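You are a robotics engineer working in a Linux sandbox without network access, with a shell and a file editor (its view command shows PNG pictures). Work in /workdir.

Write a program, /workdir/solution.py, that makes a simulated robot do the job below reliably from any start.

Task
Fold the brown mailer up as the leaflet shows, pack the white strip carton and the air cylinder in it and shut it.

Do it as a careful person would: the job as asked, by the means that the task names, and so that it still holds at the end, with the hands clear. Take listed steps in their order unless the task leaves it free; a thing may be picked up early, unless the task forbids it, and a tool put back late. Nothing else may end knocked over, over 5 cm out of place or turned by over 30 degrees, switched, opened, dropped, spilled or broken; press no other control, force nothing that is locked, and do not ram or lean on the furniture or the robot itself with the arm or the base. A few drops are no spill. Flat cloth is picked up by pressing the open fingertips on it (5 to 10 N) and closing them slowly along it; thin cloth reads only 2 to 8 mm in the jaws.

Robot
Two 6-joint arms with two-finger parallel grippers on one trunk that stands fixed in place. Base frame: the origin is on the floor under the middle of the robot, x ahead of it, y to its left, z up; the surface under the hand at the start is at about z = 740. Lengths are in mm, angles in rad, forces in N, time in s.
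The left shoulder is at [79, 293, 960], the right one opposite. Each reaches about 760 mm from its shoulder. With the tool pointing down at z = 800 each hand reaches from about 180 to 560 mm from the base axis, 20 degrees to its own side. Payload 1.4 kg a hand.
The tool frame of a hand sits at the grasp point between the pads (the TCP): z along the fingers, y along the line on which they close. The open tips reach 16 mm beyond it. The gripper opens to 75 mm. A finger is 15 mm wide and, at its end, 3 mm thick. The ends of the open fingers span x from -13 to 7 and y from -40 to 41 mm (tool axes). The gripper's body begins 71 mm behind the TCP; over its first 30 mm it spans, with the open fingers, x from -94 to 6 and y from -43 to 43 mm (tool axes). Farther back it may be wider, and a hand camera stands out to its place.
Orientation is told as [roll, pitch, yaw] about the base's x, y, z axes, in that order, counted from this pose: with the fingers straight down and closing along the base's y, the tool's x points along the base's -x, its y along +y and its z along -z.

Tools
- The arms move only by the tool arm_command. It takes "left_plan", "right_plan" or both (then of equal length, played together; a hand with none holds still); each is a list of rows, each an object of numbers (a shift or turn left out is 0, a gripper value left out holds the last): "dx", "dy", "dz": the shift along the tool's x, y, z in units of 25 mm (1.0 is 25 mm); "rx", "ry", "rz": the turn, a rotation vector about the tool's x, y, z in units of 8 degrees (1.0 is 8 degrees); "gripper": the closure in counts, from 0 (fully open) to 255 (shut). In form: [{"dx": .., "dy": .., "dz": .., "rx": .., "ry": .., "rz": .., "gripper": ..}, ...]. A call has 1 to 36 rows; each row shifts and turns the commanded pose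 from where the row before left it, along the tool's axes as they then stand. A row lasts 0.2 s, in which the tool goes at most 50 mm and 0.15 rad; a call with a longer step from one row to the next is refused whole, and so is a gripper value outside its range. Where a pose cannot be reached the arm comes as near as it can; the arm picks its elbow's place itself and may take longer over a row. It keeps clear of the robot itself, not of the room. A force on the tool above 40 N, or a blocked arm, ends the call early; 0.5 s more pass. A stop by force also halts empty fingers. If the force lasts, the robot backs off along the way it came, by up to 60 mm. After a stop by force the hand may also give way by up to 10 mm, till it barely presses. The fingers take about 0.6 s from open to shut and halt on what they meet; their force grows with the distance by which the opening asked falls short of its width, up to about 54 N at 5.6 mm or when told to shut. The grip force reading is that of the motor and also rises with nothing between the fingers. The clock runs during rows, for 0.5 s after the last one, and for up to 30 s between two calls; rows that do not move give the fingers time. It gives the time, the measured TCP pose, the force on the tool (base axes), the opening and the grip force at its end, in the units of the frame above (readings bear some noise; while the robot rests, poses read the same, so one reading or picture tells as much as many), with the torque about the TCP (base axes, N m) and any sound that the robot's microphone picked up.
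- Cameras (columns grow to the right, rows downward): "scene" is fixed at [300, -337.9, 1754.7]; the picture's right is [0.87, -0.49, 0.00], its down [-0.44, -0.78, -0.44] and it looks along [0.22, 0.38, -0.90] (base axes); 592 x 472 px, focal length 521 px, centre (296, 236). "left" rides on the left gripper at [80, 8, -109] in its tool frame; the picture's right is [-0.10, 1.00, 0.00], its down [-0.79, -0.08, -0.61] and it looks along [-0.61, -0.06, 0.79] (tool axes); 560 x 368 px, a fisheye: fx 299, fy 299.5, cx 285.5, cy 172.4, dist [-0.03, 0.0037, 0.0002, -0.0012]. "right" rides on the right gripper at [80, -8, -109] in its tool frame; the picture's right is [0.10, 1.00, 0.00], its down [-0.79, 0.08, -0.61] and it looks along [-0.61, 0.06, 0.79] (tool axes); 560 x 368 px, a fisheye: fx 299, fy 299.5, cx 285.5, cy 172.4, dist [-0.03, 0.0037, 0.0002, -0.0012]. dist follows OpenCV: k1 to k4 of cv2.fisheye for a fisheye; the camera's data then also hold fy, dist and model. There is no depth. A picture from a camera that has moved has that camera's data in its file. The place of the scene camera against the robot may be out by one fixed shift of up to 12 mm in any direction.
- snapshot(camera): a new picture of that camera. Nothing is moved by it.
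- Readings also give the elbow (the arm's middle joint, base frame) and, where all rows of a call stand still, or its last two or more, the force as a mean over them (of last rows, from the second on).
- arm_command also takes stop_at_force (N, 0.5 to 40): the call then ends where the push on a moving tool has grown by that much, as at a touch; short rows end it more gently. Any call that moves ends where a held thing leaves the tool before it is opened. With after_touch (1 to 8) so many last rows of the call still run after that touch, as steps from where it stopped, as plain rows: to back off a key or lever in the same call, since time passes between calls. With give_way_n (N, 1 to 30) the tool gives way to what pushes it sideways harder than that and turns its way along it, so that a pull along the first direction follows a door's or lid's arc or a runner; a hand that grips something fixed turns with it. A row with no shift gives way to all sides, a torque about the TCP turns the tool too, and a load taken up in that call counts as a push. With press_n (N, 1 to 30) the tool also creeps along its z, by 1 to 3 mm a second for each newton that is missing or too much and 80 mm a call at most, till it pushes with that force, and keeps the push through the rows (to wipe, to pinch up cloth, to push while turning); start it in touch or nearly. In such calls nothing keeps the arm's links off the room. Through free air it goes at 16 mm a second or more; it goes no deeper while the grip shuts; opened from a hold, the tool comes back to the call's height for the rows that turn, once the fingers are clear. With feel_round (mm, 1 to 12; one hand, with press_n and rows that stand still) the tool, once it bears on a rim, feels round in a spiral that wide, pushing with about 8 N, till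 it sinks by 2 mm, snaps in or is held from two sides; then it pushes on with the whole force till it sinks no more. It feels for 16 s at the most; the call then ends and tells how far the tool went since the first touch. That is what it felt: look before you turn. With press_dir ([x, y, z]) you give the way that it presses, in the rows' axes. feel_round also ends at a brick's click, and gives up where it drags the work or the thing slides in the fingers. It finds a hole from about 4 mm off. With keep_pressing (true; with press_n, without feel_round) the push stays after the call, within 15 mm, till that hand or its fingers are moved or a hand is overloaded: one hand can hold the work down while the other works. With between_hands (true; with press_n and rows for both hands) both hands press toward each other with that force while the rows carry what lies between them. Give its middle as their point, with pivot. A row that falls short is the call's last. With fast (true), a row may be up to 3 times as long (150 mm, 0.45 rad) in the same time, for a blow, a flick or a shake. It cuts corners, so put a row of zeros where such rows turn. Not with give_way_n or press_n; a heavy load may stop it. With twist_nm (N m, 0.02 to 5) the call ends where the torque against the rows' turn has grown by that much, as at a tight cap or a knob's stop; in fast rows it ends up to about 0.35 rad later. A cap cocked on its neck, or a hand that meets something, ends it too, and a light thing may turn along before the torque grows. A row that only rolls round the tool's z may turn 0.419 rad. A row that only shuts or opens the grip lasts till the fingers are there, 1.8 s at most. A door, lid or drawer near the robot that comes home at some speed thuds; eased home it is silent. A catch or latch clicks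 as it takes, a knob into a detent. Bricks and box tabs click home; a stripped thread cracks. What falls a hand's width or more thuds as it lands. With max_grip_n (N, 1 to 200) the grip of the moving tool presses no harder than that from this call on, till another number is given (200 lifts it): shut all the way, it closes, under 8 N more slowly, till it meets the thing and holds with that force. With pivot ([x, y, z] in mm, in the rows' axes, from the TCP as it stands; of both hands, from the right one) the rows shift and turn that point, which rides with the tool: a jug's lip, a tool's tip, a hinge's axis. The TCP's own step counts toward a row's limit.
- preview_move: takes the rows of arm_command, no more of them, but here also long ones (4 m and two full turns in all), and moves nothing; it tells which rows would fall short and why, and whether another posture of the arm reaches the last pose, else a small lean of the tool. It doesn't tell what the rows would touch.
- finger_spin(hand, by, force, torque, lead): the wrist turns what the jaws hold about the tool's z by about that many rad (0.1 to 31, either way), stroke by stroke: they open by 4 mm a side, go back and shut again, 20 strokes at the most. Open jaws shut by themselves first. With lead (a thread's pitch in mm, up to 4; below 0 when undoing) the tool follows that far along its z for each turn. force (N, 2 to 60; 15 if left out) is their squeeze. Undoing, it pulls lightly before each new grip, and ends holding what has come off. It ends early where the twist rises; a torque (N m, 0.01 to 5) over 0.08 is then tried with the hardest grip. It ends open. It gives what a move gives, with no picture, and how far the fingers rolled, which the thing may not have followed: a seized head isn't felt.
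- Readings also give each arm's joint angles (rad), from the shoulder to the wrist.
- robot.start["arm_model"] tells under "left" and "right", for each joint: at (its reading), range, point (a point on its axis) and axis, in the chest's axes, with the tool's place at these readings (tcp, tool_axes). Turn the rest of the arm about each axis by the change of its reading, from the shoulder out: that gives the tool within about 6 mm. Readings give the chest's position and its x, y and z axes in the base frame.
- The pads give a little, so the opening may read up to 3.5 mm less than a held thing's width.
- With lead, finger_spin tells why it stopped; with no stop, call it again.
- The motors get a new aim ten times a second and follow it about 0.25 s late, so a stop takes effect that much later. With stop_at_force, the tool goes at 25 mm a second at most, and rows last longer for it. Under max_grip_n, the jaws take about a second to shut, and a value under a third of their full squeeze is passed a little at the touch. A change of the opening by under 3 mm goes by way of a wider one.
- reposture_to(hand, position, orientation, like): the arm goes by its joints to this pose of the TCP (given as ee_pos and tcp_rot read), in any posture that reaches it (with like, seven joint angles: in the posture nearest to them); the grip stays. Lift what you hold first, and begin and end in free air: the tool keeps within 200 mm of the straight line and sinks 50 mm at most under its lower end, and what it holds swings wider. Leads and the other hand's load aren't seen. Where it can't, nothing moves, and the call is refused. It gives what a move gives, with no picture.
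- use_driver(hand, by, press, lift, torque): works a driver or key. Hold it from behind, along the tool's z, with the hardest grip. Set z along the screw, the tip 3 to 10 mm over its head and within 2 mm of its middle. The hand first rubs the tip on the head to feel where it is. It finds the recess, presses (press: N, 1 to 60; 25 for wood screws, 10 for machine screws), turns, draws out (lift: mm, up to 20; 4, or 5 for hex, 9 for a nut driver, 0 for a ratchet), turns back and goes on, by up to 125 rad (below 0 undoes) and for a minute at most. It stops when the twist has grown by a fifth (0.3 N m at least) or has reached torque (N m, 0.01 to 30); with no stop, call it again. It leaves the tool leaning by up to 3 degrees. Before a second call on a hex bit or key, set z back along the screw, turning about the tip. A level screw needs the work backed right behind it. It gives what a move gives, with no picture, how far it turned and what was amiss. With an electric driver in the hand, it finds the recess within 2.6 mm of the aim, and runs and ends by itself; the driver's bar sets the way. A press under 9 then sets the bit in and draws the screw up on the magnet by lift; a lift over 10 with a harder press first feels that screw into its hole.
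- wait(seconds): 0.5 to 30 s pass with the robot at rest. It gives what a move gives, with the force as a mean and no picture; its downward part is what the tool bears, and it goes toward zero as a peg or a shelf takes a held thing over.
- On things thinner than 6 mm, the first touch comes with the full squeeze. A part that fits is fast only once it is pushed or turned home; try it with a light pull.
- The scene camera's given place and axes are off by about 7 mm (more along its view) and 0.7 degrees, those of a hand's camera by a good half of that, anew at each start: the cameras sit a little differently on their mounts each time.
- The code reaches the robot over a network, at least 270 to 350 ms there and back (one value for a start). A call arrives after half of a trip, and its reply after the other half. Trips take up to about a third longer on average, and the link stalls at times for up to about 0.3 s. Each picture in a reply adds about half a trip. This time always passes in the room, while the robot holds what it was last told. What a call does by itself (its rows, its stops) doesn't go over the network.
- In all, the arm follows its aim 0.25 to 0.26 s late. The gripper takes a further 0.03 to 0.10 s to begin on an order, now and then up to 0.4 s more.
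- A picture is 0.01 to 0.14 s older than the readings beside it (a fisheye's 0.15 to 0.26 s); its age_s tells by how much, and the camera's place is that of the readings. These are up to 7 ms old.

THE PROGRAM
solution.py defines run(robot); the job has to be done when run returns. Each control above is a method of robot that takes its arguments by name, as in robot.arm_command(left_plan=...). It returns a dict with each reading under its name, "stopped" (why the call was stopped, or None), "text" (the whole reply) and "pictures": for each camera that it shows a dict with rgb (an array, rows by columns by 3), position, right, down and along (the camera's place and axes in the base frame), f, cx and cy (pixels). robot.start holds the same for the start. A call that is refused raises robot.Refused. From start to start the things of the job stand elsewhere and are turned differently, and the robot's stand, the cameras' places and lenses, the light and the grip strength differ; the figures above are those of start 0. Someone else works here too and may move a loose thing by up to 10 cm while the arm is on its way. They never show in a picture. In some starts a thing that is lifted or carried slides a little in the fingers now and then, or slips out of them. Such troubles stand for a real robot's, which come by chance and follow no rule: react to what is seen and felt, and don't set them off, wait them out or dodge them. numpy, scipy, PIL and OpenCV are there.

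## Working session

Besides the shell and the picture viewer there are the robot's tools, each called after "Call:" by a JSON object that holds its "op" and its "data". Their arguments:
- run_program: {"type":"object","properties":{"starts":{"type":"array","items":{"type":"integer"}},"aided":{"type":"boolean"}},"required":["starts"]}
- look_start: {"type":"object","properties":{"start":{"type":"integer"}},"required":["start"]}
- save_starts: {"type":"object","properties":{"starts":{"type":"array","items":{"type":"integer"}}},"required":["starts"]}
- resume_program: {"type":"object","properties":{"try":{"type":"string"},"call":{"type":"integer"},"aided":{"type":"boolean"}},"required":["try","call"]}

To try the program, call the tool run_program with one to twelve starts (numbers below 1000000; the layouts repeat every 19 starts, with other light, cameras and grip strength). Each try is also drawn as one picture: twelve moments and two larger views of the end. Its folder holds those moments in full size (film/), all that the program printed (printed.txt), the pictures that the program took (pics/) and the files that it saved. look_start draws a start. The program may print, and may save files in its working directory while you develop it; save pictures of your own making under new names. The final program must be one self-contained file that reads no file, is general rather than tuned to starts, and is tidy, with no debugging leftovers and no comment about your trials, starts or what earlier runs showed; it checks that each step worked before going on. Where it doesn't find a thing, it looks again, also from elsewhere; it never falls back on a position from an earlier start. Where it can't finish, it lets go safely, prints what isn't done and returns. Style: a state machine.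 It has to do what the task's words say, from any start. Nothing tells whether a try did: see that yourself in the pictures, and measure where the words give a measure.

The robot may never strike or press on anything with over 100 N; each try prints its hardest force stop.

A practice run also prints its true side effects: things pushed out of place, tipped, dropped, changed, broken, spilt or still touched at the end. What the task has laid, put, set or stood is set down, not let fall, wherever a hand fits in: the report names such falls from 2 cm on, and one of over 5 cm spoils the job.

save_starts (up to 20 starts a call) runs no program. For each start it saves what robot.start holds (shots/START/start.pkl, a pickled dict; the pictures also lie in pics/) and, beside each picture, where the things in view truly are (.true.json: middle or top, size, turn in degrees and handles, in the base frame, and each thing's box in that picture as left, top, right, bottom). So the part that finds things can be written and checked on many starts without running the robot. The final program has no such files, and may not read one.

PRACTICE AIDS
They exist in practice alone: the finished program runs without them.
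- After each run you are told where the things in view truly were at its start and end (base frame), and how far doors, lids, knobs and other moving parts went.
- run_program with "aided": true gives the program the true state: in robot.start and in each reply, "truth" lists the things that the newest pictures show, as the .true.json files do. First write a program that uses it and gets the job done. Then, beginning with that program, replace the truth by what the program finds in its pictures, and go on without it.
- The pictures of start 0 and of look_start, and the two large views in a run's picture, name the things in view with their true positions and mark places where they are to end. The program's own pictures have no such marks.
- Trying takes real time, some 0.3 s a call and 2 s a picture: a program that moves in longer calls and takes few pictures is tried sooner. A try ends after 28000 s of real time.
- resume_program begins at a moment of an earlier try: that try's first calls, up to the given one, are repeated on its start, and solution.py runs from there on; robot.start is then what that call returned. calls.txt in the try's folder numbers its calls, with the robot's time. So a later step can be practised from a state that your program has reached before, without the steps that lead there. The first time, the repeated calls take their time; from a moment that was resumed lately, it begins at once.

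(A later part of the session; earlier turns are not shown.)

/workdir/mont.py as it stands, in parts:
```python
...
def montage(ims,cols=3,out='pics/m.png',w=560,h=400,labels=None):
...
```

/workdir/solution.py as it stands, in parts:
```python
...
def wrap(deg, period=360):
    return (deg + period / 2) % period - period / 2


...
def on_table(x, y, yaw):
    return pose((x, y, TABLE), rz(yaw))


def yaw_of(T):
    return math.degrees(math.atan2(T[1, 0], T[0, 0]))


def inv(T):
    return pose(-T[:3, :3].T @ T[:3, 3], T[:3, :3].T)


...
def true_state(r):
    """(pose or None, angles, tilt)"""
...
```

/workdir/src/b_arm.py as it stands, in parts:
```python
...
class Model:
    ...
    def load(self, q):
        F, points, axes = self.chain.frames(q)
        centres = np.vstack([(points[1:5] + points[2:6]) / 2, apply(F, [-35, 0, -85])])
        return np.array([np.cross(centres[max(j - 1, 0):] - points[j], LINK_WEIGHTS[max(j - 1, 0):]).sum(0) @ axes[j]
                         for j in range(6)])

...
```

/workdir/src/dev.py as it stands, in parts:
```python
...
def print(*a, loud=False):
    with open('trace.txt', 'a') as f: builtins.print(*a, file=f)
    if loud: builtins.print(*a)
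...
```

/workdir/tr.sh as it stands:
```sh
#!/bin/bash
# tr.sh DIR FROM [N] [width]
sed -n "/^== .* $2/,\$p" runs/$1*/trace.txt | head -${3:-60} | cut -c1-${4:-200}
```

```bash
cd /workdir && cat > v1.py <<'E'
import sys,pickle,mont
L=pickle.load(open(f'runs/{sys.argv[1]}/log.pkl','rb'))
ims=[];lab=[]
for n in eval(sys.argv[2]):
    tag,r,_=L[n]
    for c,p in r['pictures'].items():
        a=p['rgb']
        if c=='scene': a=a[130:400,130:430]
        ims.append(a); lab.append(tag+' '+c)
mont.montage(ims,int(sys.argv[3]) if len(sys.argv)>3 else 3,labels=lab,w=560,h=368)
E
python3 v1.py 063_start105 "[505,522,528,531,534]" ; python3 - <<'E'
import pickle
L=pickle.load(open('/workdir/runs/063_start105/log.pkl','rb'))
for n in (483,487,489,505,514,515,517,520,531,534):
    print(n,L[n][0])
    for t in L[n][1].get('truth',[]):
        if t['name'] in('white strip carton','air cylinder','brown mailer') or 'flap' in t['name'] or 'wing' in t['name']: print('   ',t['name'],{k:v for k,v in t.items() if k in('centre','yaw','tilt','now','middle','top')})
E
```

```text
483 go 483 other_vie:7
    brown mailer {'centre': [377.0, 30.0, 741.0], 'yaw': -88.0, 'tilt': 0}
    white strip carton {'centre': [412.0, 13.0, 753.0], 'yaw': 92.0, 'tilt': 0}
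    air cylinder {'centre': [359.0, 41.0, 752.0], 'yaw': 94.0, 'tilt': 0}
    brown mailer left lid wing {'centre': [403.0, 124.0, 860.0], 'now': 87.9}
    brown mailer tuck flap {'centre': [423.0, 32.0, 947.0], 'now': -1.4}
487 go 487 bend_flap:3
    brown mailer {'centre': [377.0, 30.0, 741.0], 'yaw': -88.0, 'tilt': 0}
    white strip carton {'centre': [412.0, 13.0, 753.0], 'yaw': 92.0, 'tilt': 0}
    air cylinder {'centre': [359.0, 41.0, 752.0], 'yaw': 94.0, 'tilt': 0}
    brown mailer tuck flap {'centre': [423.0, 32.0, 947.0], 'now': -1.4}
    brown mailer left lid wing {'centre': [403.0, 124.0, 860.0], 'now': 87.9}
    brown mailer right lid wing {'centre': [411.0, -61.0, 860.0], 'now': 88.5}
489 go 489 bend_flap:10
    brown mailer {'centre': [391.0, 33.0, 743.0], 'yaw': -91.0, 'tilt': 1}
    white strip carton {'centre': [425.0, 13.0, 754.0], 'yaw': 88.0, 'tilt': 1}
    air cylinder {'centre': [373.0, 44.0, 754.0], 'yaw': 90.0, 'tilt': 1}
    brown mailer left lid wing {'centre': [411.0, 124.0, 854.0], 'now': 87.9}
    brown mailer tuck flap {'centre': [386.0, 31.0, 901.0], 'now': 97.5}
    brown mailer right lid wing {'centre': [406.0, -62.0, 851.0], 'now': 88.5}
505 snap 505 flap_in_j:2
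    brown mailer {'centre': [387.0, 37.0, 741.0], 'yaw': -91.0, 'tilt': 0}
    white strip carton {'centre': [421.0, 19.0, 753.0], 'yaw': 88.0, 'tilt': 0}
    air cylinder {'centre': [369.0, 50.0, 752.0], 'yaw': 90.0, 'tilt': 0}
    brown mailer tuck flap {'centre': [389.0, 37.0, 890.0], 'now': 123.0}
    brown mailer right lid wing {'centre': [401.0, -56.0, 851.0], 'now': 88.4}
    brown mailer left lid wing {'centre': [405.0, 130.0, 851.0], 'now': 87.9}
514 go 514 lower_wed:6
    brown mailer {'centre': [384.0, 34.0, 741.0], 'yaw': -90.0, 'tilt': 0}
    white strip carton {'centre': [417.0, 16.0, 753.0], 'yaw': 89.0, 'tilt': 0}
    air cylinder {'centre': [364.0, 47.0, 752.0], 'yaw': 91.0, 'tilt': 0}
    brown mailer tuck flap {'centre': [336.0, 35.0, 807.0], 'now': 116.2}
    brown mailer right lid wing {'centre': [378.0, -58.0, 797.0], 'now': 88.7}
    brown mailer left lid wing {'centre': [380.0, 127.0, 797.0], 'now': 88.7}
515 go 515 tuck:15
    brown mailer {'centre': [384.0, 33.0, 741.0], 'yaw': -90.0, 'tilt': 0}
    white strip carton {'centre': [417.0, 15.0, 753.0], 'yaw': 90.0, 'tilt': 0}
    air cylinder {'centre': [365.0, 45.0, 752.0], 'yaw': 91.0, 'tilt': 0}
    brown mailer tuck flap {'centre': [327.0, 33.0, 792.0], 'now': 95.2}
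    brown mailer right lid wing {'centre': [381.0, -60.0, 789.0], 'now': 88.8}
    brown mailer left lid wing {'centre': [381.0, 125.0, 789.0], 'now': 88.8}
517 go 517 press_lid:2
    brown mailer {'centre': [384.0, 33.0, 741.0], 'yaw': -90.0, 'tilt': 0}
    white strip carton {'centre': [418.0, 15.0, 753.0], 'yaw': 90.0, 'tilt': 0}
    air cylinder {'centre': [365.0, 45.0, 752.0], 'yaw': 91.0, 'tilt': 0}
    brown mailer tuck flap {'centre': [327.0, 33.0, 791.0], 'now': 94.8}
    brown mailer right lid wing {'centre': [381.0, -60.0, 788.0], 'now': 88.9}
    brown mailer left lid wing {'centre': [381.0, 125.0, 789.0], 'now': 88.9}
520 go 520 press_lid:5
    brown mailer {'centre': [384.0, 35.0, 741.0], 'yaw': -90.0, 'tilt': 0}
    white strip carton {'centre': [418.0, 17.0, 753.0], 'yaw': 90.0, 'tilt': 0}
    air cylinder {'centre': [365.0, 48.0, 752.0], 'yaw': 91.0, 'tilt': 0}
    brown mailer tuck flap {'centre': [327.0, 35.0, 791.0], 'now': 94.9}
    brown mailer right lid wing {'centre': [381.0, -57.0, 789.0], 'now': 88.9}
    brown mailer left lid wing {'centre': [382.0, 128.0, 789.0], 'now': 88.9}
531 snap 531 other_vie:6
    brown mailer {'centre': [384.0, 35.0, 741.0], 'yaw': -90.0, 'tilt': 0}
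    white strip carton {'centre': [418.0, 17.0, 753.0], 'yaw': 90.0, 'tilt': 0}
    brown mailer left lid wing {'centre': [382.0, 128.0, 789.0], 'now': 88.9}
    brown mailer tuck flap {'centre': [327.0, 35.0, 791.0], 'now': 94.9}
    brown mailer right lid wing {'centre': [381.0, -57.0, 789.0], 'now': 88.9}
534 snap 534 shut:3
    brown mailer {'centre': [384.0, 35.0, 741.0], 'yaw': -90.0, 'tilt': 0}
    white strip carton {'centre': [418.0, 17.0, 753.0], 'yaw': 90.0, 'tilt': 0}
    brown mailer left lid wing {'centre': [382.0, 128.0, 789.0], 'now': 88.9}
    brown mailer tuck flap {'centre': [327.0, 35.0, 791.0], 'now': 94.9}
    brown mailer right lid wing {'centre': [381.0, -57.0, 789.0], 'now': 88.9}
```

View /workdir/pics/m.png

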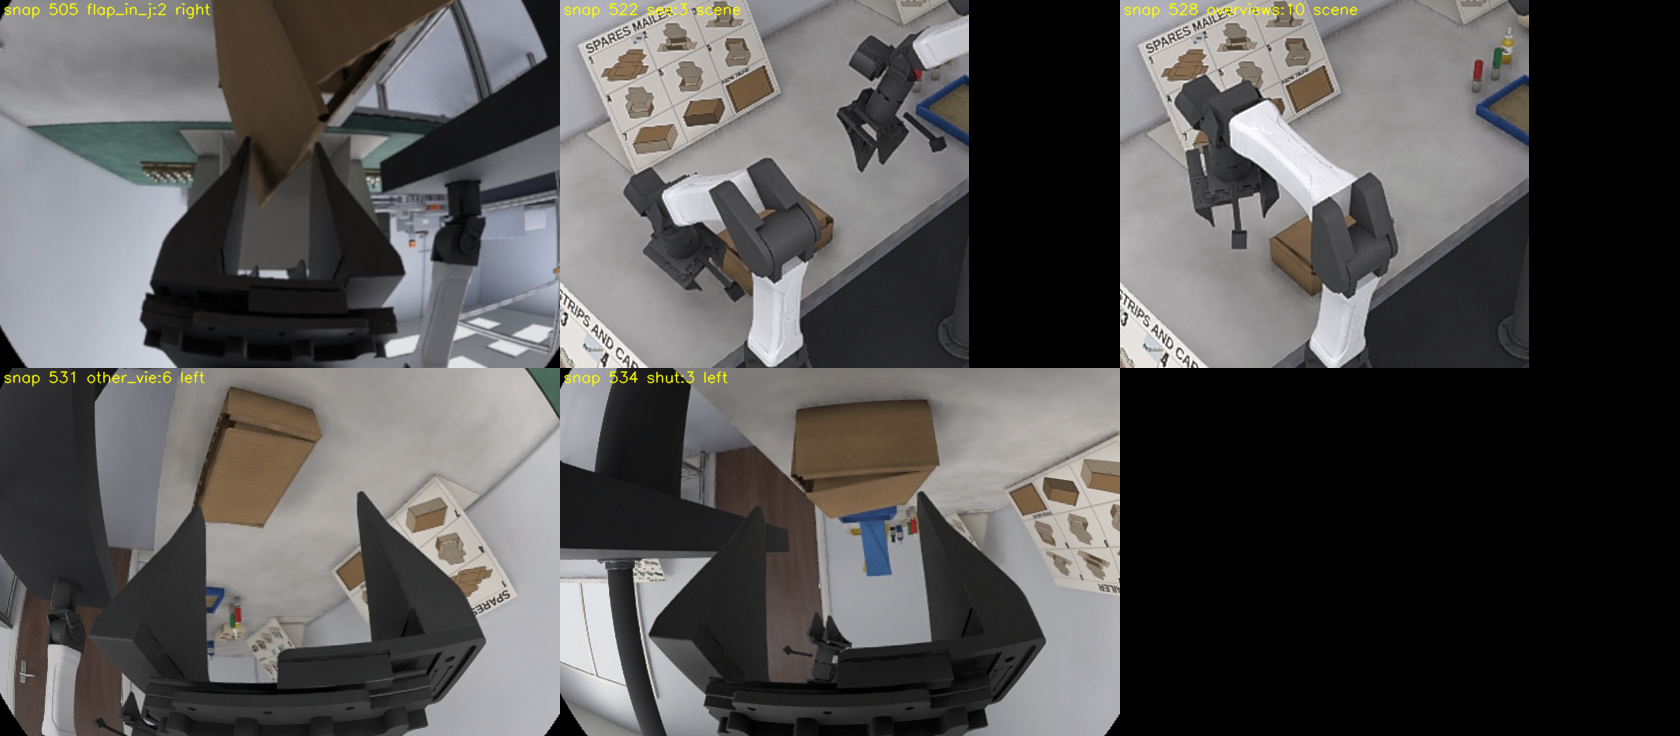

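```bash
cd /workdir && cat > cy.py <<'E'
import sys,pickle,glob,numpy as np
from solution import *
for run in sys.argv[1:]:
  for d in sorted(glob.glob(f'runs/{run}_*')):
    try: L=pickle.load(open(d+'/log.pkl','rb'))
    except Exception: continue
    out={}
    for tag,r,info in L:
        if 'bend_flap' in tag or 'wing' in tag:
            M,A,_=true_state(r)
            if M is None: continue
            for t in r.get('truth',[]):
                if t['name'] in('white strip carton','air cylinder'):
                    D=inv(M)@on_table(*t['centre'][:2],t['yaw']); out[t['name'][:3]]='(%.0f,%.0f,%.0f)'%(D[0,3],D[1,3],wrap(yaw_of(D)-90,180))
    print(d[5:],out)
E
python3 cy.py 061 062 063; ./tr.sh 063_start105 "pack carton" 45 200 | grep -v 'see 0'
```

```text
== 346 pack carton t=919 06:28:55
347 anchor:6 left(-0.9,-0.4,-0.8) t=925.2
348 anchor:6 right(0.9,-1.0,0.0) t=926.3
349 pick:8 r(178,-443,100)d(0,-1,2)F(0,-0,1)w75 M(389,13,-0.2) B=84 F=84 lid=7
350 look_at:2 #41 right
   item carton 0.83 (656,-388,24) err(-4.4,0.8,-0.2)
351 pick:18 r(266,-398,7)d(2,-1,6)F(-0,0,-0)w75
352 pick:19 r(266,-398,7)d(1,-1,2)F(-0,0,1)w44
353 transfer:9 r(266,-398,42)d(-9,1,-16)F(-1,1,-2)w44
354 transfer:10 r(195,-340,42)d(-7,0,-9)F(3,-1,-2)w44
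355 transfer:11 r(195,-340,21)d(-5,1,-2)F(1,-2,0)w44
356 set_down:3 r(195,-340,7)d(-3,-0,3)F(-1,-1,3)w44
357 set_down:4 r(195,-340,7)d(1,-1,5)F(-0,-0,1)w74
358 set_down:5 r(195,-340,102)d(-1,0,-3)F(-0,-1,-1)w74
359 pick:8 r(128,-340,100)d(0,-1,2)F(-0,-0,0)w74
360 look_at:2 #42 right RBe=90 Rt=81
   item carton 0.86 (587,-333,2) err(-1.1,-1.4,0.8)
361 pick:18 r(144,-344,7)d(1,-0,3)F(2,-0,1)w74 M(389,13,-0.1) Ro=90
362 pick:19 r(144,-344,7)d(2,-0,2)F(2,1,1)w45
363 transfer:9 r(144,-344,102)d(-5,-1,-9)F(-1,-0,-2)w45 M(389,13,-0.2) Rt=81
364 transfer:10 r(-10,-230,108)d(-1,-4,-5)F(3,-0,-1)w45 M(385,27,-0.4) RFe=90 Ri=98 Ro=90
365 transfer:11 r(7,-53,27)d(-2,-3,-3)F(5,3,-3)w45 M(385,27,-0.5 t0 z1) B=84 lid=6
366 set_down:3 r(7,-53,13)d(-1,-2,5)F(0,1,7)w45 M(385,28,-0.5) lid=5
367 set_down:4 r(7,-53,13)d(1,-0,2)F(0,-2,1)w52
368 set_down:5 r(7,-53,108)d(0,-0,-3)F(3,1,-2)w52
369 pack:13 r(-29,-0,95)d(-0,-3,2)F(-3,-3,-1)w0
370 pack:14 r(-29,0,12)d(1,1,3)F(-0,1,0)w0 Lo=90 Lw=1
371 pack:15 r(-15,-0,12)d(-3,-0,2)F(-3,-1,0)w44 M(380,30,1.6) F=83 lid=6 Ri=99 Rt=80
372 pack:16 r(-12,-0,95)d(0,-1,-4)F(-0,-0,-1)w0
373 pack:18 r(-10,-45,110)d(2,-1,-3)F(1,2,0)w75
374 look_at:2 #43 right
   item carton 0.57 (420,13,92) err(2.2,-2.8,-0.2)
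375 pack:20 r(-40,-170,120)d(1,-2,-0)F(2,2,0)w0 M(380,30,2.0) LBe=90 LFe=90 Li=103 Lo=90
376 rise:7 l(-45,200,130)d(-0,1,-0)F(-0,0,0)w0 r(-45,-200,130)d(0,0,-1)F(1,-0,2)w0
377 see:3 #44 scene
378 stand_asi:9 l(-33,184,260)d(1,1,-1)F(-1,1,0)w0 F=83 lid=6
379 stand_asi:10 l(-72,386,305)d(0,-1,-2)F(1,1,1)w75 M(380,30,1.6) B=84
380 stand_asi:9 r(-41,-216,260)d(1,-1,-1)F(-2,-0,-2)w0 Lw=1
381 stand_asi:10 r(-164,-562,305)d(1,2,-2)F(-1,4,-3)w75 M(380,30,2.0) LBe=90 LFe=90 Li=103 Lo=90 Lt=76
382 overviews:9 l(-52,251,305)d(-1,1,-1)F(-1,0,-1)w75 M(380,30,1.6) B=84 F=83 lid=6
383 overviews:10 #45 scene
384 overviews:12 l(-72,386,305)d(1,-1,0)F(1,-0,-1)w75 M(380,30,2.0)
   item carton 0.55 (248,-450,137) err(-455.1,181.9,45.3)
385 overviews:9 r(-308,-612,305)d(-0,-1,-0)F(-1,2,-3)w75
```

```bash
cd /workdir && rm -f trace.txt; sed -i 's/^from solution import \*/from solution import *\nfrom builtins import print/' cy.py; python3 cy.py 061 062 063; sed -n '/^385 /,/^== .* wing left/p' runs/063_start105/trace.txt | grep -E 'item|==|transfer|pack' | cut -c1-170 | head -40
```

```text
061_start100 {'whi': '(31,-3,-3)', 'air': '(-21,8,0)'}
061_start101 {'whi': '(30,-6,-1)', 'air': '(-24,9,1)'}
061_start103 {'whi': '(31,1,1)', 'air': '(-22,13,0)'}
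061_start105 {}
061_start106 {'whi': '(35,-4,0)', 'air': '(-17,-6,0)'}
061_start108 {'whi': '(31,-7,-3)', 'air': '(-19,-14,0)'}
061_start110 {'whi': '(30,-9,-3)', 'air': '(-20,-12,0)'}
061_start111 {'whi': '(32,-4,-3)', 'air': '(-20,-13,0)'}
061_start112 {'whi': '(32,-5,-1)', 'air': '(-20,10,0)'}
061_start113 {'whi': '(31,-11,-3)', 'air': '(-22,8,0)'}
061_start98 {'whi': '(33,-5,0)', 'air': '(-21,-15,0)'}
061_start99 {'whi': '(30,-8,-3)', 'air': '(-20,-9,0)'}
062_start105 {'whi': '(34,-13,0)', 'air': '(-19,11,3)'}
062_start114 {'whi': '(30,-11,-4)', 'air': '(-22,-13,0)'}
062_start115 {'whi': '(30,-6,-3)', 'air': '(-24,-6,0)'}
062_start116 {'whi': '(31,-8,-3)', 'air': '(-20,11,-1)'}
062_start117 {'whi': '(30,-7,-2)', 'air': '(-23,-12,0)'}
062_start119 {'whi': '(30,-10,-4)', 'air': '(-23,7,1)'}
062_start121 {'whi': '(30,-10,-4)', 'air': '(-21,-11,-2)'}
062_start123 {'whi': '(31,-2,-2)', 'air': '(-23,8,0)'}
062_start124 {'whi': '(32,-8,-2)', 'air': '(-19,11,-2)'}
062_start125 {'whi': '(35,-7,-1)', 'air': '(-17,-9,-1)'}
062_start126 {'whi': '(32,-6,-2)', 'air': '(-20,-12,-2)'}
062_start128 {}
063_start105 {'whi': '(34,-19,-1)', 'air': '(-18,11,1)'}
063_start128 {'whi': '(31,-5,-2)', 'air': '(-22,8,1)'}
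063_start129 {'whi': '(31,-6,-2)', 'air': '(-22,-12,0)'}
063_start130 {'whi': '(31,-3,-2)', 'air': '(-20,-10,-1)'}
063_start131 {'whi': '(32,-5,-3)', 'air': '(-22,10,-1)'}
063_start132 {}
063_start133 {'whi': '(33,-7,-1)', 'air': '(-21,-14,0)'}
063_start134 {'whi': '(31,-8,-3)', 'air': '(-22,-10,-3)'}
063_start137 {'whi': '(31,-3,-3)', 'air': '(-23,-12,-1)'}
063_start139 {'whi': '(30,-6,-3)', 'air': '(-24,-9,-0)'}
063_start141 {'whi': '(32,-0,-2)', 'air': '(-20,13,1)'}
063_start146 {'whi': '(30,-6,-4)', 'air': '(-23,-11,-1)'}
   item carton 0.55 (248,-450,138) err(-455.1,181.9,46.8)
   item carton 0.59 (249,-454,142) err(-459.3,181.6,49.8)
   item carton 0.59 (251,-446,134) err(-451.6,179.4,42.8)
   item carton 0.41 (527,-566,-43) err(-579.6,-93.2,45.8)
   item carton 0.44 (527,-471,32) err(-484.3,-96.4,-60.2)
   item carton 0.41 (280,-557,-103) err(-563.1,153.1,-14.7)
   item carton 0.41 (471,-103,-43) err(-115.4,-51.1,45.3)
   item carton 0.73 (421,11,90) err(0.2,-3.8,-1.7)
== 403 pack carton t=1066 06:31:43
== 403 pack cylinder t=1066 06:31:43
   item cylinder 0.87 (631,273,180) err(-4.5,-2.7,0.3)
411 transfer:9 l(273,241,67)d(-7,1,-14)F(-7,-0,-2)w32 Lt=76
412 transfer:10 l(-10,230,71)d(-1,0,-3)F(4,-0,-2)w32 LFe=90 Li=103 Lo=90
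413 transfer:11 l(-19,-17,25)d(-0,3,-1)F(-4,3,0)w32 B=84 lid=6
417 pack:18 l(-10,45,110)d(0,0,2)F(-0,1,0)w74 M(377,30,2.5) LBe=90 Lo=90 Lw=1
   item cylinder 0.86 (358,27,-87) err(-10.3,1.4,-0.7)
419 pack:20 l(-40,170,120)d(-2,-1,-1)F(3,-3,0)w0 M(377,30,2.0) RBe=90 RFe=90 Ri=99 Ro=90
== 431 pack cylinder t=1132 06:32:52
== 431 wing left t=1132 06:32:52
```

```bash
cd /workdir && cat src/d_see.py
```

```text
# ---------------------------------------------------------------- the pictures

DESK = np.array([(x, y, TABLE) for x, y in [(260, -330), (420, -330), (570, -330), (570, 0), (570, 380), (420, 380), (260, 380), (260, 0)]])
FINGER_ENDS = np.array([[6, 39.3, 15.5], [6, -39.3, 15.5]])
HAND_BALLS = [(0, 38, 10, 12), (0, -38, 10, 12), (-15, 40, -22, 30), (-15, -40, -22, 30), (-15, 25, -65, 38), (-15, -25, -65, 38), (-68, 25, -65, 42),
              (-68, -25, -65, 42), (-45, 0, -120, 42), (-45, 0, -170, 42), (5, 0, -120, 16), (30, 0, -120, 16), (55, 0, -120, 16), (83, 0, -118, 27)]
HAND_SKIN = np.array([np.add(ball[:3], ball[3] * d) for ball in HAND_BALLS for d in np.vstack([np.eye(3), -np.eye(3)])])
# What is printed on each item's top: its size, its blue patches and its dark patches (x0, x1, y0, y1, depth of shade).
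PRINTS = {'carton': ((148, 42), [(-75, -52, -23, 23, 1)],
                     [(-75, -52, -23, 23, .3), (-44, 67, 4, 14, .8), (-44, 26, -13, -7, .3), (35, 64, -17, -3, .8)]),
          'cylinder': ((90, 30), [(-33, -25, -4, 4, 1), (25, 33, -4, 4, 1)],
                       [(-46, 46, -16, 16, .2), (-20, 20, -7, 7, 0), (-17, 17, -4, 4, .35), (-46, -38, -16, 16, 1), (38, 46, -16, 16, 1)])}


def make_rims(step=6):
    """Points along the outline of each panel as the blank lies flat: panel number, place and outward normal."""
    rims = []
    for k, (_, _, _, outline) in enumerate(PANELS.values()):
        corners = np.c_[outline, np.zeros(len(outline))]
        for a, b in zip(corners, np.roll(corners, -1, axis=0)):
            count = round(np.linalg.norm(b - a) / step)
            rims += [(k, a + (b - a) * (i + .5) / count, np.cross(unit(b - a), (0, 0, 1))) for i in range(count) if count > 1]
    return [np.array(column) for column in zip(*rims)]


RIM_PANEL, RIM_POINT, RIM_NORMAL = make_rims()


def placed(box, angles, panels, points):
    """Where points of the flat blank come to be, each on its panel."""
    T = (box @ np.array(list(panel_poses(angles).values())))[panels]
    return np.einsum('nij,nj->ni', T[:, :3, :3], points) + T[:, :3, 3]


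def sample(image, uv):
    uv = uv.astype(np.float32)
    return cv2.remap(image, uv[..., 0], uv[..., 1], cv2.INTER_LINEAR)


def white(pixels):
    """The colour of the bright pixels that are least brown."""
    pixels = pixels[pixels[:, 0] > .6 * np.percentile(pixels[:, 0], 85)]
    warmth = np.log(pixels[:, 0] / pixels[:, 2])
    return np.median(pixels[warmth < np.percentile(warmth, 10) + .12], axis=0).astype(np.float32)


def likeness(image, pattern, least):
    """Normalised correlation at each place, in which a contrast below `least` counts for little."""
    pattern = pattern - pattern.mean()
    mean = cv2.blur(image, pattern.shape[::-1])
    spread = np.maximum(cv2.blur(image * image, pattern.shape[::-1]) - mean * mean, 0) + least ** 2
    return np.maximum(cv2.filter2D(image, -1, pattern), 0) / np.sqrt(spread * pattern.size * (pattern ** 2).sum())


def paint(size, patches, grain):
    x, y = np.meshgrid(*[(np.arange(4 * n) + .5 - 2 * n) * grain / 4 for n in 2 * (np.array(size) / grain / 2).astype(int) + 1])
    image = np.zeros(x.shape, np.float32)
    for x0, x1, y0, y1, shade in patches:
        image[(x0 < x) & (x < x1) & (y0 < y) & (y < y1)] = shade
    return cv2.resize(cv2.GaussianBlur(image, (0, 0), 6 / grain), None, fx=.25, fy=.25, interpolation=cv2.INTER_AREA)


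class View:
    """A picture with its camera's pose. `card` is 1 where card shows, -1 where none does and 0 where that can't be told."""

    def __init__(self, picture, T, limbs):
        self.picture, self.T, self.shape = picture, T, picture['rgb'].shape[:2]
        hidden = np.zeros(self.shape, np.uint8)
        for *centre, radius in limbs:
            P = apply(inv(T), centre)
            if P[2] > 1.5 * radius:
                cv2.circle(hidden, lens(picture, P).astype(int).tolist(), int(picture['f'] * (radius + 6) / P[2]), 1, -1)
        self.free = hidden == 0
        rgb = picture['rgb'].astype(np.float32) + 1
        desk, whole = rgb[(self.fill([self.pixels(DESK)]) > 0) & self.free], white(rgb.reshape(-1, 3))
        desk = white(desk) if len(desk) > 5000 else whole
        self.rgb = rgb / (desk if desk[0] / desk[2] < 1.2 * whole[0] / whole[2] else whole) + .04
        self.warmth = np.log(self.rgb[..., 0] / self.rgb[..., 2])
        card = np.clip((cv2.GaussianBlur(self.warmth, (0, 0), .7) - .2) / .12, -1, 1)
        self.card = card * (self.free & np.where(card > 0, self.rgb[..., 0] > .2, self.rgb.max(-1) > .5))

    def pixels(self, P):
        return lens(self.picture, apply(inv(self.T), P))

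    def fill(self, polygons):
        mask = np.zeros(self.shape, np.uint8)
        for uv in polygons:
            cv2.fillPoly(mask, [np.clip(uv * 16, -1e5, 1e5).astype(np.int32)], 1, shift=4)
        return mask

    def cover(self, box, angles):
        """The mailer's silhouette."""
        uv = self.pixels(placed(box, angles, OUTLINE_PANEL, OUTLINE_POINT))
        return self.fill(np.split(uv, np.flatnonzero(np.diff(OUTLINE_PANEL)) + 1))

    def rim(self, box, angles):
        """The points that make up the silhouette: their panels, places, pixels and outward normals in the picture."""
        at = lambda shift: self.pixels(placed(box, angles, RIM_PANEL, RIM_POINT + shift))
        uv = at(0)
        normal = (at(np.cross(RIM_NORMAL, (0, 0, 1))) - uv) @ [[0, -1], [1, 0]]
        normal *= (np.sign(((at(RIM_NORMAL) - uv) * normal).sum(1)) / (np.linalg.norm(normal, axis=1) + 1e-9))[:, None]
        face = (((at((0, 0, CARD)) - uv) * normal).sum(1) > 0)[:, None] * np.array([0, 0, CARD])
        uv = at(face)
        covered = sample(self.cover(box, angles), uv[:, None] + normal[:, None] * np.array([-4, 2.5, 5])[:, None])
        keep = (covered == (1, 0, 0)).all(1)
        return RIM_PANEL[keep], (RIM_POINT + face)[keep], uv[keep], normal[keep]

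    def shown(self, box, angles):
        """The share of the silhouette that no arm hides."""
        uv = self.rim(box, angles)[2]
        return len(uv) and sample(np.uint8(self.free), uv[None]).mean()

    def edges(self, box, angles, reach):
        """The same, with the pixels at which the card is seen to end, up to `reach` pixels away."""
        panels, points, uv, normal = self.rim(box, angles)
        if not len(uv):
            return panels, points, uv, normal
        steps = np.arange(-reach - 4, reach + 4.1, .5)
        line = uv[:, None] + normal[:, None] * steps[:, None]
        card, blue = sample(self.card, line), sample(np.ascontiguousarray(self.rgb[..., 2]), line)
        drop = ndimage.correlate1d(card, np.r_[np.ones(6), 0, -np.ones(6)] / 12)[:, 8:-8]
        i, j = np.arange(len(uv)), (drop - .1 * np.abs(steps[8:-8]) / reach).argmax(1) + 8
        rise = np.maximum(np.diff(blue[i[:, None], j[:, None] + np.arange(-5, 6)]), 0) ** 2
        found = uv + normal * (steps[j] + rise @ np.arange(-2.25, 2.3, .5) / (rise.sum(1) + 1e-9))[:, None]
        keep = (card[i, j - 5] > .5) & (card[i, j + 5] < -.5) & (blue[i, j + 5] > 1.15 * blue[i, j - 5])
        return panels[keep], points[keep], found[keep], normal[keep]

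    def search(self, layers, score, centre, reach, yaws, grain):
        """The pose on a level plane, near the centre, at which the score of the turned top view is highest."""
        half = int((reach + 80) / grain)
        steps = np.arange(-2 * half, 2 * half + 1) * grain / 2
        uv = self.pixels(np.dstack([*np.meshgrid(steps, steps), np.zeros((len(steps),) * 2)]) + centre)
        tops = [cv2.GaussianBlur(sample(layer.astype(np.float32), uv), (0, 0), .8) for layer in layers]
        near = np.hypot(*np.meshgrid(steps[::2], steps[::2])) < reach
        best = []
        for yaw in yaws:
            turn = 2 * rz(yaw)[:2, :2]
            warp = np.c_[turn, 2 * half - turn @ (half, half)]
            scores = near * score(*[cv2.warpAffine(top, warp, near.shape, flags=cv2.WARP_INVERSE_MAP | cv2.INTER_LINEAR) for top in tops])
            _, value, _, at = cv2.minMaxLoc(scores)
            best.append((value, *(centre + rz(yaw) @ np.r_[np.subtract(at, half), 0] * grain)[:2], yaw))
        value, x, y, yaw = max(best)
        return value, on_table(x, y, yaw)

    def find_blank(self, grain=6):
        """The flat blank's rough pose, or None."""
        shape = np.zeros((91, 111), np.uint8)
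        for _, _, _, outline in PANELS.values():
            cv2.fillPoly(shape, [(16 * (np.array(outline) / grain + (55, 45))).astype(np.int32)], 1, shift=4)
        pattern = 2 * shape.astype(np.float32) - cv2.dilate(shape, np.ones((9, 9)))
        score = lambda card: cv2.filter2D(card, -1, pattern / np.abs(pattern).sum(), borderType=cv2.BORDER_CONSTANT)
        value, T = self.search([self.card], score, (380, 0, TABLE), 480, range(0, 360, 4), grain)
        return T if value > .55 else None

    def find_item(self, name, near, reach, level=0):
        """How well the item's print is matched near a point of the table, and at which pose."""
        size, blue, dark = PRINTS[name]
        layers = [np.clip(-self.warmth - .08, 0, .6) * self.free, np.clip(1.2 - self.rgb[..., 2], 0, 1) * self.free]
        def best(centre, reach, yaws, grain):
            patterns = [paint(size, patches, grain) for patches in (blue, dark)]
            score = lambda a, b: np.sqrt(likeness(a, patterns[0], .03) * likeness(b, patterns[1], .05))
            return self.search(layers, score, (*centre[:2], TABLE + level + ITEMS[name][2]), reach, yaws, grain)
        T = best(near, reach, range(0, 360, 10), 3)[1]
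        return best(T[:3, 3], 26, yaw_of(T) + np.arange(-7.5, 7.6, 1.5), 1.25)

    def bare(self):
        """Where the picture shows bare table."""
        light = cv2.GaussianBlur(self.rgb.mean(-1), (0, 0), 1)
        rough = cv2.morphologyEx(light, cv2.MORPH_GRADIENT, np.ones((3, 3)))
        return ndimage.median_filter(self.free & (light > .6) & (rough < .07) & (cv2.blur(np.ptp(self.rgb, axis=-1), (3, 3)) < .12), 3)

    def finger_end(self, uv):
        """The pixel at which the dark finger ends that is expected near uv, or None."""
        x0, y0, zoom = int(uv[0]) - 28, int(uv[1]) - 24, 4
        grey = cv2.resize(self.rgb[y0:y0 + 60, x0:x0 + 56].max(-1), None, fx=zoom, fy=zoom, interpolation=cv2.INTER_CUBIC)
        dark, light = np.percentile(grey[-8 * zoom:], 10), np.percentile(grey[:30 * zoom], 20)
        for _ in range(2):
            blobs = ndimage.label(grey < (dark + light) / 2)[0]
            if light < 1.5 * dark + .08 or not blobs[-1].any():
                return None
            ys, xs = np.nonzero(blobs == np.bincount(blobs[-1][blobs[-1] > 0]).argmax())
            top, xs = ys.min(), xs[ys < ys.min() + 3 * zoom]
            if top < 5 * zoom or np.ptp(xs) > 10 * zoom:
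                return None
            light = np.median(grey[top - 4 * zoom:top - 2 * zoom, max(0, int(xs.mean()) - 3 * zoom):int(xs.mean()) + 3 * zoom])
        return np.array([x0 + (xs.mean() + .5) / zoom - .5, y0 + top / zoom - .5])


def make_outlines(step=30):
    points = [(k, (*p, CARD / 2)) for k, (_, _, _, outline) in enumerate(PANELS.values()) for a, b in zip(outline, outline[1:] + outline[:1])
              for p in np.linspace(a, b, math.ceil(math.dist(a, b) / step), endpoint=False)]
    return [np.array(column) for column in zip(*points)]


OUTLINE_PANEL, OUTLINE_POINT = make_outlines()


def settle(views, state, size, coarse=True):
    """Fits the mailer to the views. state(u) is its pose and its angles, where u is expected to lie within about 1 of zero.

    Gives u, its covariance, and the share of the visible outline that the picture bears out.
    """
    u = np.zeros(size)
    if coarse:
        def overlap(v):
            return sum((view.card * view.cover(*state(v))).sum() for view in views) - 15 * v @ v
        best = overlap(u)
        for step in (1, .5, .25, .12):
            for _ in range(6):
                before = best
                for change in np.vstack([np.eye(size), -np.eye(size)]) * step:
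                    value = overlap(u + change)
                    if value > best:
                        best, u = value, u + change
                if best == before:
                    break
    for reach in (10, 6, 4, 3):
        found = [(view, *view.edges(*state(u), reach)) for view in views]
        def misfit(v):
            box, angles = state(v)
            return np.concatenate([((view.pixels(placed(box, angles, panels, points)) - uv) * normal).sum(1)
                                   for view, panels, points, uv, normal in found])
        for _ in range(3):
            r = misfit(u)
            J = np.array([misfit(u + d) - r for d in 1e-3 * np.eye(size)]).T / 1e-3
            weight = .5 / (1 + (r / (reach / 4)) ** 2)
            covariance = np.linalg.inv(J.T * weight @ J + np.eye(size))
            u = u - covariance @ (J.T * weight @ r + u)
    visible = sum((np.abs(sample(view.card, (uv + 3 * normal)[None])) > .5).sum() for view in views
                  for _, _, uv, normal in [view.rim(*state(u))] if len(uv))
    return u, covariance, (np.abs(r) < 1.5).sum() / max(visible, 30)


def sighting(view, box):
    """The flat blank's pose in the camera's axes and a square root of its weight, or None if it shows too little."""
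    _, _, uv, normal = view.rim(box, {})
    if len(uv) < 40:
        return None
    card, centre = cv2.GaussianBlur(view.card, (0, 0), 3), np.array(view.shape[::-1]) / 2
    shifts = np.array([(x, y) for x in range(-54, 55, 3) for y in range(-54, 55, 3)])
    options = []
    for roll in range(-9, 10, 3):
        inside, outside = [centre + (uv + d * normal - centre) @ rz(roll)[:2, :2].T + shifts[:, None] for d in (-5, 5)]
        scores = (sample(card, inside) - sample(card, outside)).sum(1)
        options.append((scores.max(), roll, *shifts[scores.argmax()] / view.picture['f']))
    _, roll, right, down = max(options)
    X = pose(R=rot([-down, right, 0]) @ rz(roll)) @ inv(view.T) @ box
    sigma = np.array([20, 20, 20, .08, .08, .08])
    u, covariance, share = settle([view], lambda u: (view.T @ twist(u * sigma) @ X, {}), 6, coarse=False)
    covariance = covariance * np.outer(sigma, sigma) + np.diag([.5, .5, .5, .002, .002, .002]) ** 2
    return (twist(u * sigma) @ X, np.linalg.cholesky(np.linalg.inv(covariance)).T) if share > .6 else None


class Eyes:
    """Takes pictures and finds out where the cameras and hands truly are."""

    def __init__(self, arms):
        self.arms = arms
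        self.scene = cam_pose(arms.robot.start['pictures']['scene'])
        self.clutter = self.room = False
        self.wide = None

    def note_room(self, room):
        """Adds pixels of the scene camera that show the table, or the flat things of the job."""
        self.room = self.room | room
        self.wide = cv2.distanceTransform(np.uint8(self.room), cv2.DIST_L2, 3)

    def clear(self, P, margin=0):
        """Whether the scene camera has seen past these points, and so many pixels round them."""
        return sample(self.wide, lens(self.arms.robot.start['pictures']['scene'], apply(inv(self.scene), P))[None])[0] > margin + .5

    def risk(self, way):
        """A cost for how much of a hand would be low over the table where something may stand."""
        P = apply(way.T, HAND_SKIN)
        return .3 * np.clip(TABLE + 110 - P[:, 2], 0, 50) @ ~self.clear(P, 5)

    def limbs(self, hand):
        """Balls that cover an arm."""
        points = self.arms.model[hand].chain.frames(self.arms.joints(hand))[1]
        balls = [(*P, radius) for k, radius in ((1, 55), (2, 62), (3, 62), (4, 55)) for P in np.linspace(points[k], points[k + 1], 9)]
        return balls + [(*apply(self.arms.tool(hand), ball[:3]), ball[3]) for ball in HAND_BALLS]

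    def shade(self, balls):
        """The share of the table that these balls hide from the scene camera."""
        eye, balls = self.scene[:3, 3], np.array(balls)
        rays = [unit(np.subtract((x, y, TABLE), eye)) for x in range(200, 601, 25) for y in range(-400, 401, 25)]
        return np.mean([(np.linalg.norm(np.cross(balls[:, :3] - eye, ray), axis=1) < balls[:, 3]).any() for ray in rays])

    def look(self, camera):
        picture = self.arms.robot.snapshot(camera=camera)['pictures'][camera]
        limbs = [ball for h in HANDS if h != camera for ball in self.limbs(h)]
        if camera in HANDS:
            return View(picture, self.arms.tool(camera) @ self.arms.model[camera].camera(), limbs)
        view = View(picture, self.scene, limbs)
        view.card[self.clutter] = 0
        return view

    def calibrate(self, box, scene, shots):
        """Fits the errors of arms and cameras to views of the flat blank, (hand, joints, view) each. Gives the blank's pose."""
        models, given = self.arms.model, cam_pose(scene.picture)
        ends = {}
        for h in HANDS:
            views = [view for hand, _, view in shots if hand == h]
            for k, uv in enumerate(lens(views[0].picture, apply(inv(models[h].lens), FINGER_ENDS))):
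                found = [end for view in views for end in [view.finger_end(uv)] if end is not None]
                if found:
                    ends[h, k] = views[0].picture, np.median(found, axis=0)
        def unpack(u):
            errors = {h: ERROR_MEAN + ERROR_SIGMA * u[9 + 24 * k:33 + 24 * k] for k, h in enumerate(HANDS)}
            return box @ pose((50 * u[0], 50 * u[1], 0), rz(5 * u[2])), given @ twist(u[3:9] * [8, 8, 14, .012, .012, .012]), errors
        def misfit(u):
            blank, camera, errors = unpack(u)
            parts = [u] + [3 * (lens(picture, apply(inv(models[h].camera(errors[h])), FINGER_ENDS[k])) - uv) for (h, k), (picture, uv) in ends.items()]
            for h, q, load, (X, weight) in seen:
                E = inv(models[h].tool(q, errors[h], load) @ models[h].camera(errors[h]) if h else camera) @ blank @ inv(X)
                parts.append(weight @ np.r_[E[:3, 3], rotvec(E[:3, :3])])
            return np.concatenate(parts)
        u = np.zeros(57)
        for _ in range(2):
            seen = [(h, q, h and models[h].load(q), found) for h, q, view in [(None, None, scene)] + shots
                    for found in [sighting(view, unpack(u)[0])] if found]
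            fit = least_squares(misfit, u, loss='soft_l1', f_scale=2, ftol=1e-3)
            u = fit.x
            blank, scene.T, errors = unpack(u)
            for h, q, view in shots:
                view.T = models[h].tool(q, errors[h]) @ models[h].camera(errors[h])
        counts = [sum(s[0] == h for s in seen) for h in (None, *HANDS)]
        #% print('calibrate', counts, len(ends), 'cost %.0f' % fit.cost, 'prior %.0f' % (u @ u), 'worst %.1f' % np.abs(fit.fun[57:]).max())
        if counts[0] < 1 or min(counts[1:]) < 4 or fit.cost > 150:
            return None
        self.scene = scene.T
        self.clutter = cv2.dilate(((scene.card > 0) > cv2.dilate(scene.cover(blank, {}), np.ones((9, 9)))).astype(np.uint8), np.ones((5, 5))) > 0
        for h in HANDS:
            models[h].error = errors[h]
            self.arms.sync(h)
        return blank
```

```bash
cd /workdir && ./tr.sh 063_start132 crease_back 62 200 | grep -v 'see 0' | cut -c1-190; cat bw.py
```

```text
== 109 crease_back t=295 06:15:37
110 pin_from_:4 r(-35,15,115)d(-1,1,0)F(-1,2,0)w0 M(345,-55,89.1) Lo=-1
111 pin_from_:5 r(-20,15,17)d(-0,-1,1)F(1,-2,-1)w0
112 pin_from_:6 r(-20,15,3)d(-3,1,-5)F(1,1,18)w0
113 take_edge:14 l(308,0,95)d(1,1,0)F(1,3,-1)w0
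114 take_edge:20 l(304,0,14)d(2,-2,2)F(1,1,1)w0
115 take_edge:21 l(293,0,0)d(-4,-0,2)F(4,-2,-0)w0
116 take_edge:22 l(290,0,32)d(1,-2,0)F(3,1,0)w0 M(345,-56,88.9) B=5 flap=1 lid=5
117 take_edge:24 l(229,0,139)d(7,-0,-7)F(4,-2,-0)w0 B=18 flap=5 lid=24
118 take_edge:25 l(308,0,45)d(-2,2,1)F(-0,1,2)w0 B=1 flap=1 lid=6
119 scoop:3 l(303,0,4)d(2,0,1)F(0,0,1)w56
120 scoop:4 l(278,0,4)d(3,-1,-1)F(3,-2,0)w56
121 pinch:2 l(267,0,58)d(1,1,-1)F(-0,1,1)w56 B=3 lid=7
122 pinch:3 l(267,0,58)d(1,1,-1)F(-1,0,1)w2g50 B=7 lid=11
123 crease_ba:8 l(86,0,216)d(9,2,-1)F(3,2,-3)w2g50 M(345,-55,89.3) B=67 flap=-1 lid=18
124 crease_ba:11 l(204,0,162)d(3,1,-1)F(-0,3,0)w2g50 M(345,-55,88.9) B=40 lid=11
== 124 crease_front t=335 06:16:30
125 crease_fr:7 r(-140,15,75)d(1,1,-0)F(0,1,-1)w0 M(346,-56,89.1 t0 z1) B=39
126 crease_fr:9 l(266,0,64)d(0,1,-1)F(-1,3,1)w2g50 M(343,-57,88.6 t14 z15) B=26 lid=7
127 scoop:3 r(-130,15,14)d(-2,-3,1)F(-2,-3,-2)w55
128 scoop:4 r(-105,15,14)d(-2,-1,-1)F(0,-1,1)w55
129 pinch:2 r(-87,15,73)d(-1,2,-3)F(-0,-2,-2)w55 M(343,-56,88.4 t17 z18) B=29
130 pinch:3 r(-87,15,73)d(-1,1,-2)F(0,1,1)w3g50 M(343,-53,88.6 t25 z27) B=35 F=1 lid=9
131 crease_fr:12 l(295,0,96)d(-1,-1,-2)F(2,-4,-2)w50 M(343,-54,88.6 t25 z26) B=26 lid=8
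132 crease_fr:15 r(-90,15,33)d(4,-0,4)F(-1,-0,1)w2g50 M(344,-53,88.3 t5 z6) B=25 F=36 lid=7
133 crease_fr:18 r(-145,15,80)d(-1,0,-1)F(-1,-1,-1)w30 M(333,-42,99.2 t25 z26) F=14
134 pin_from_:4 r(-35,15,115)d(-0,1,0)F(-2,4,0)w0 M(333,-43,99.2 t25 z25)
135 pin_from_:5 r(-20,15,17)d(0,-1,1)F(1,0,0)w0 M(333,-45,99.0 t8 z8) B=24
136 pin_from_:6 r(-20,15,3)d(-3,-1,-4)F(1,-0,18)w0 M(333,-45,99.2) B=17 lid=6
137 see:3 #30 scene
138 stand_asi:9 l(295,0,260)d(-1,-0,-1)F(3,-2,0)w50 M(333,-45,99.4)
139 stand_asi:10 l(463,40,305)d(-1,0,-3)F(-0,0,-1)w75 lid=6
140 stand_asi:9 r(-18,15,260)d(-1,-0,-3)F(-0,0,-0)w0 M(332,-46,98.8 t1 z2) B=19
141 stand_asi:10 r(-488,103,305)d(2,0,-1)F(2,0,-2)w75 M(332,-46,99.0 t1 z2) Lw=-1
142 _ov:4 l(273,9,265)d(1,1,-1)F(1,-0,-1)w75 B=19
143 _ov:5 #31 left
144 _ov:6 l(463,40,305)d(-1,-0,-1)F(-2,3,-2)w75 r(-167,6,265)d(-2,0,-1)F(-1,0,-0)w75 M(332,-46,98.9 t1 z2) F=14 Lo=-1
145 _ov:7 #32 right
146 _ov:8 r(-488,103,305)d(0,-2,-0)F(-0,-2,1)w75 M(332,-46,99.0 t1 z2) Lw=-1 lid=6
  log right
  use left
== 146 back_wall t=386 06:18:06
147 pin_from_:4 r(-35,15,115)d(-0,2,1)F(-1,2,0)w0 M(332,-46,98.9 t1 z2) B=19 F=14 Lo=-1
148 pin_from_:5 r(-20,15,17)d(0,-1,1)F(-0,1,1)w0
149 pin_from_:6 r(-20,15,3)d(-3,1,-5)F(2,0,17)w0 M(332,-46,98.6) B=18
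150 back_wall:9 l(121,10,27)d(6,-10,14)F(12,-2,6)w0 M(335,-115,100.0) flap=6 F=13 Lw=-1 lid=31 RBe=1
151 back_wall:12 l(21,10,37)d(19,-4,-6)F(13,-0,8)w0 M(335,-118,99.5) B=32 flap=-16 lid=73
152 back_wall:13 M(335,-118,99.7) B=31 lid=74
153 back_wall:15 l(90,10,55)d(-0,0,-2)F(-3,-3,-4)w0 M(335,-118,99.5) B=18 lid=42
154 see:3 #33 scene
155 stand_asi:9 l(90,9,260)d(1,1,-3)F(0,0,1)w0 B=14 flap=-14 lid=38
156 stand_asi:10 l(454,-49,305)d(-2,2,-0)F(-2,2,-1)w75
157 stand_asi:9 r(-18,15,260)d(-2,-0,-2)F(1,4,-2)w0 M(335,-118,99.4) flap=-14
158 stand_asi:10 r(-473,169,305)d(2,-1,-1)F(3,-0,-2)w75 M(335,-118,99.0)
from rp import *
import glob,sys
for d in sorted(glob.glob('runs/06[123]_*')):
    r=d[5:]; L=log(r); A={}; o=[]; mx=0; M=None
    for tag,rd,info in L:
        m,a,t=SOL.true_state(rd); A.update(a); M=m if m is not None else M
        if 'crease_ba' in tag: mx=max(mx,A.get('back',0))
        if 'pin_from_:6' in tag and mx: o=['pin B%.0f lid%.0f fl%.0f'%(A['back'],A.get('lid',0),A.get('flap',0))]; M0=M
        if 'back_wall:9' in tag: 
            print(r,'max %.0f'%mx,*o,'est %.0f'%info['angles']['back'],'| under B%.0f lid%.0f'%(A['back'],A.get('lid',0)),'moved %.0f'%gap(M,M0)[0],'yaw %.0f'%yaw_of(M0), 'F',np.round(rd['left_force'])); break
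```

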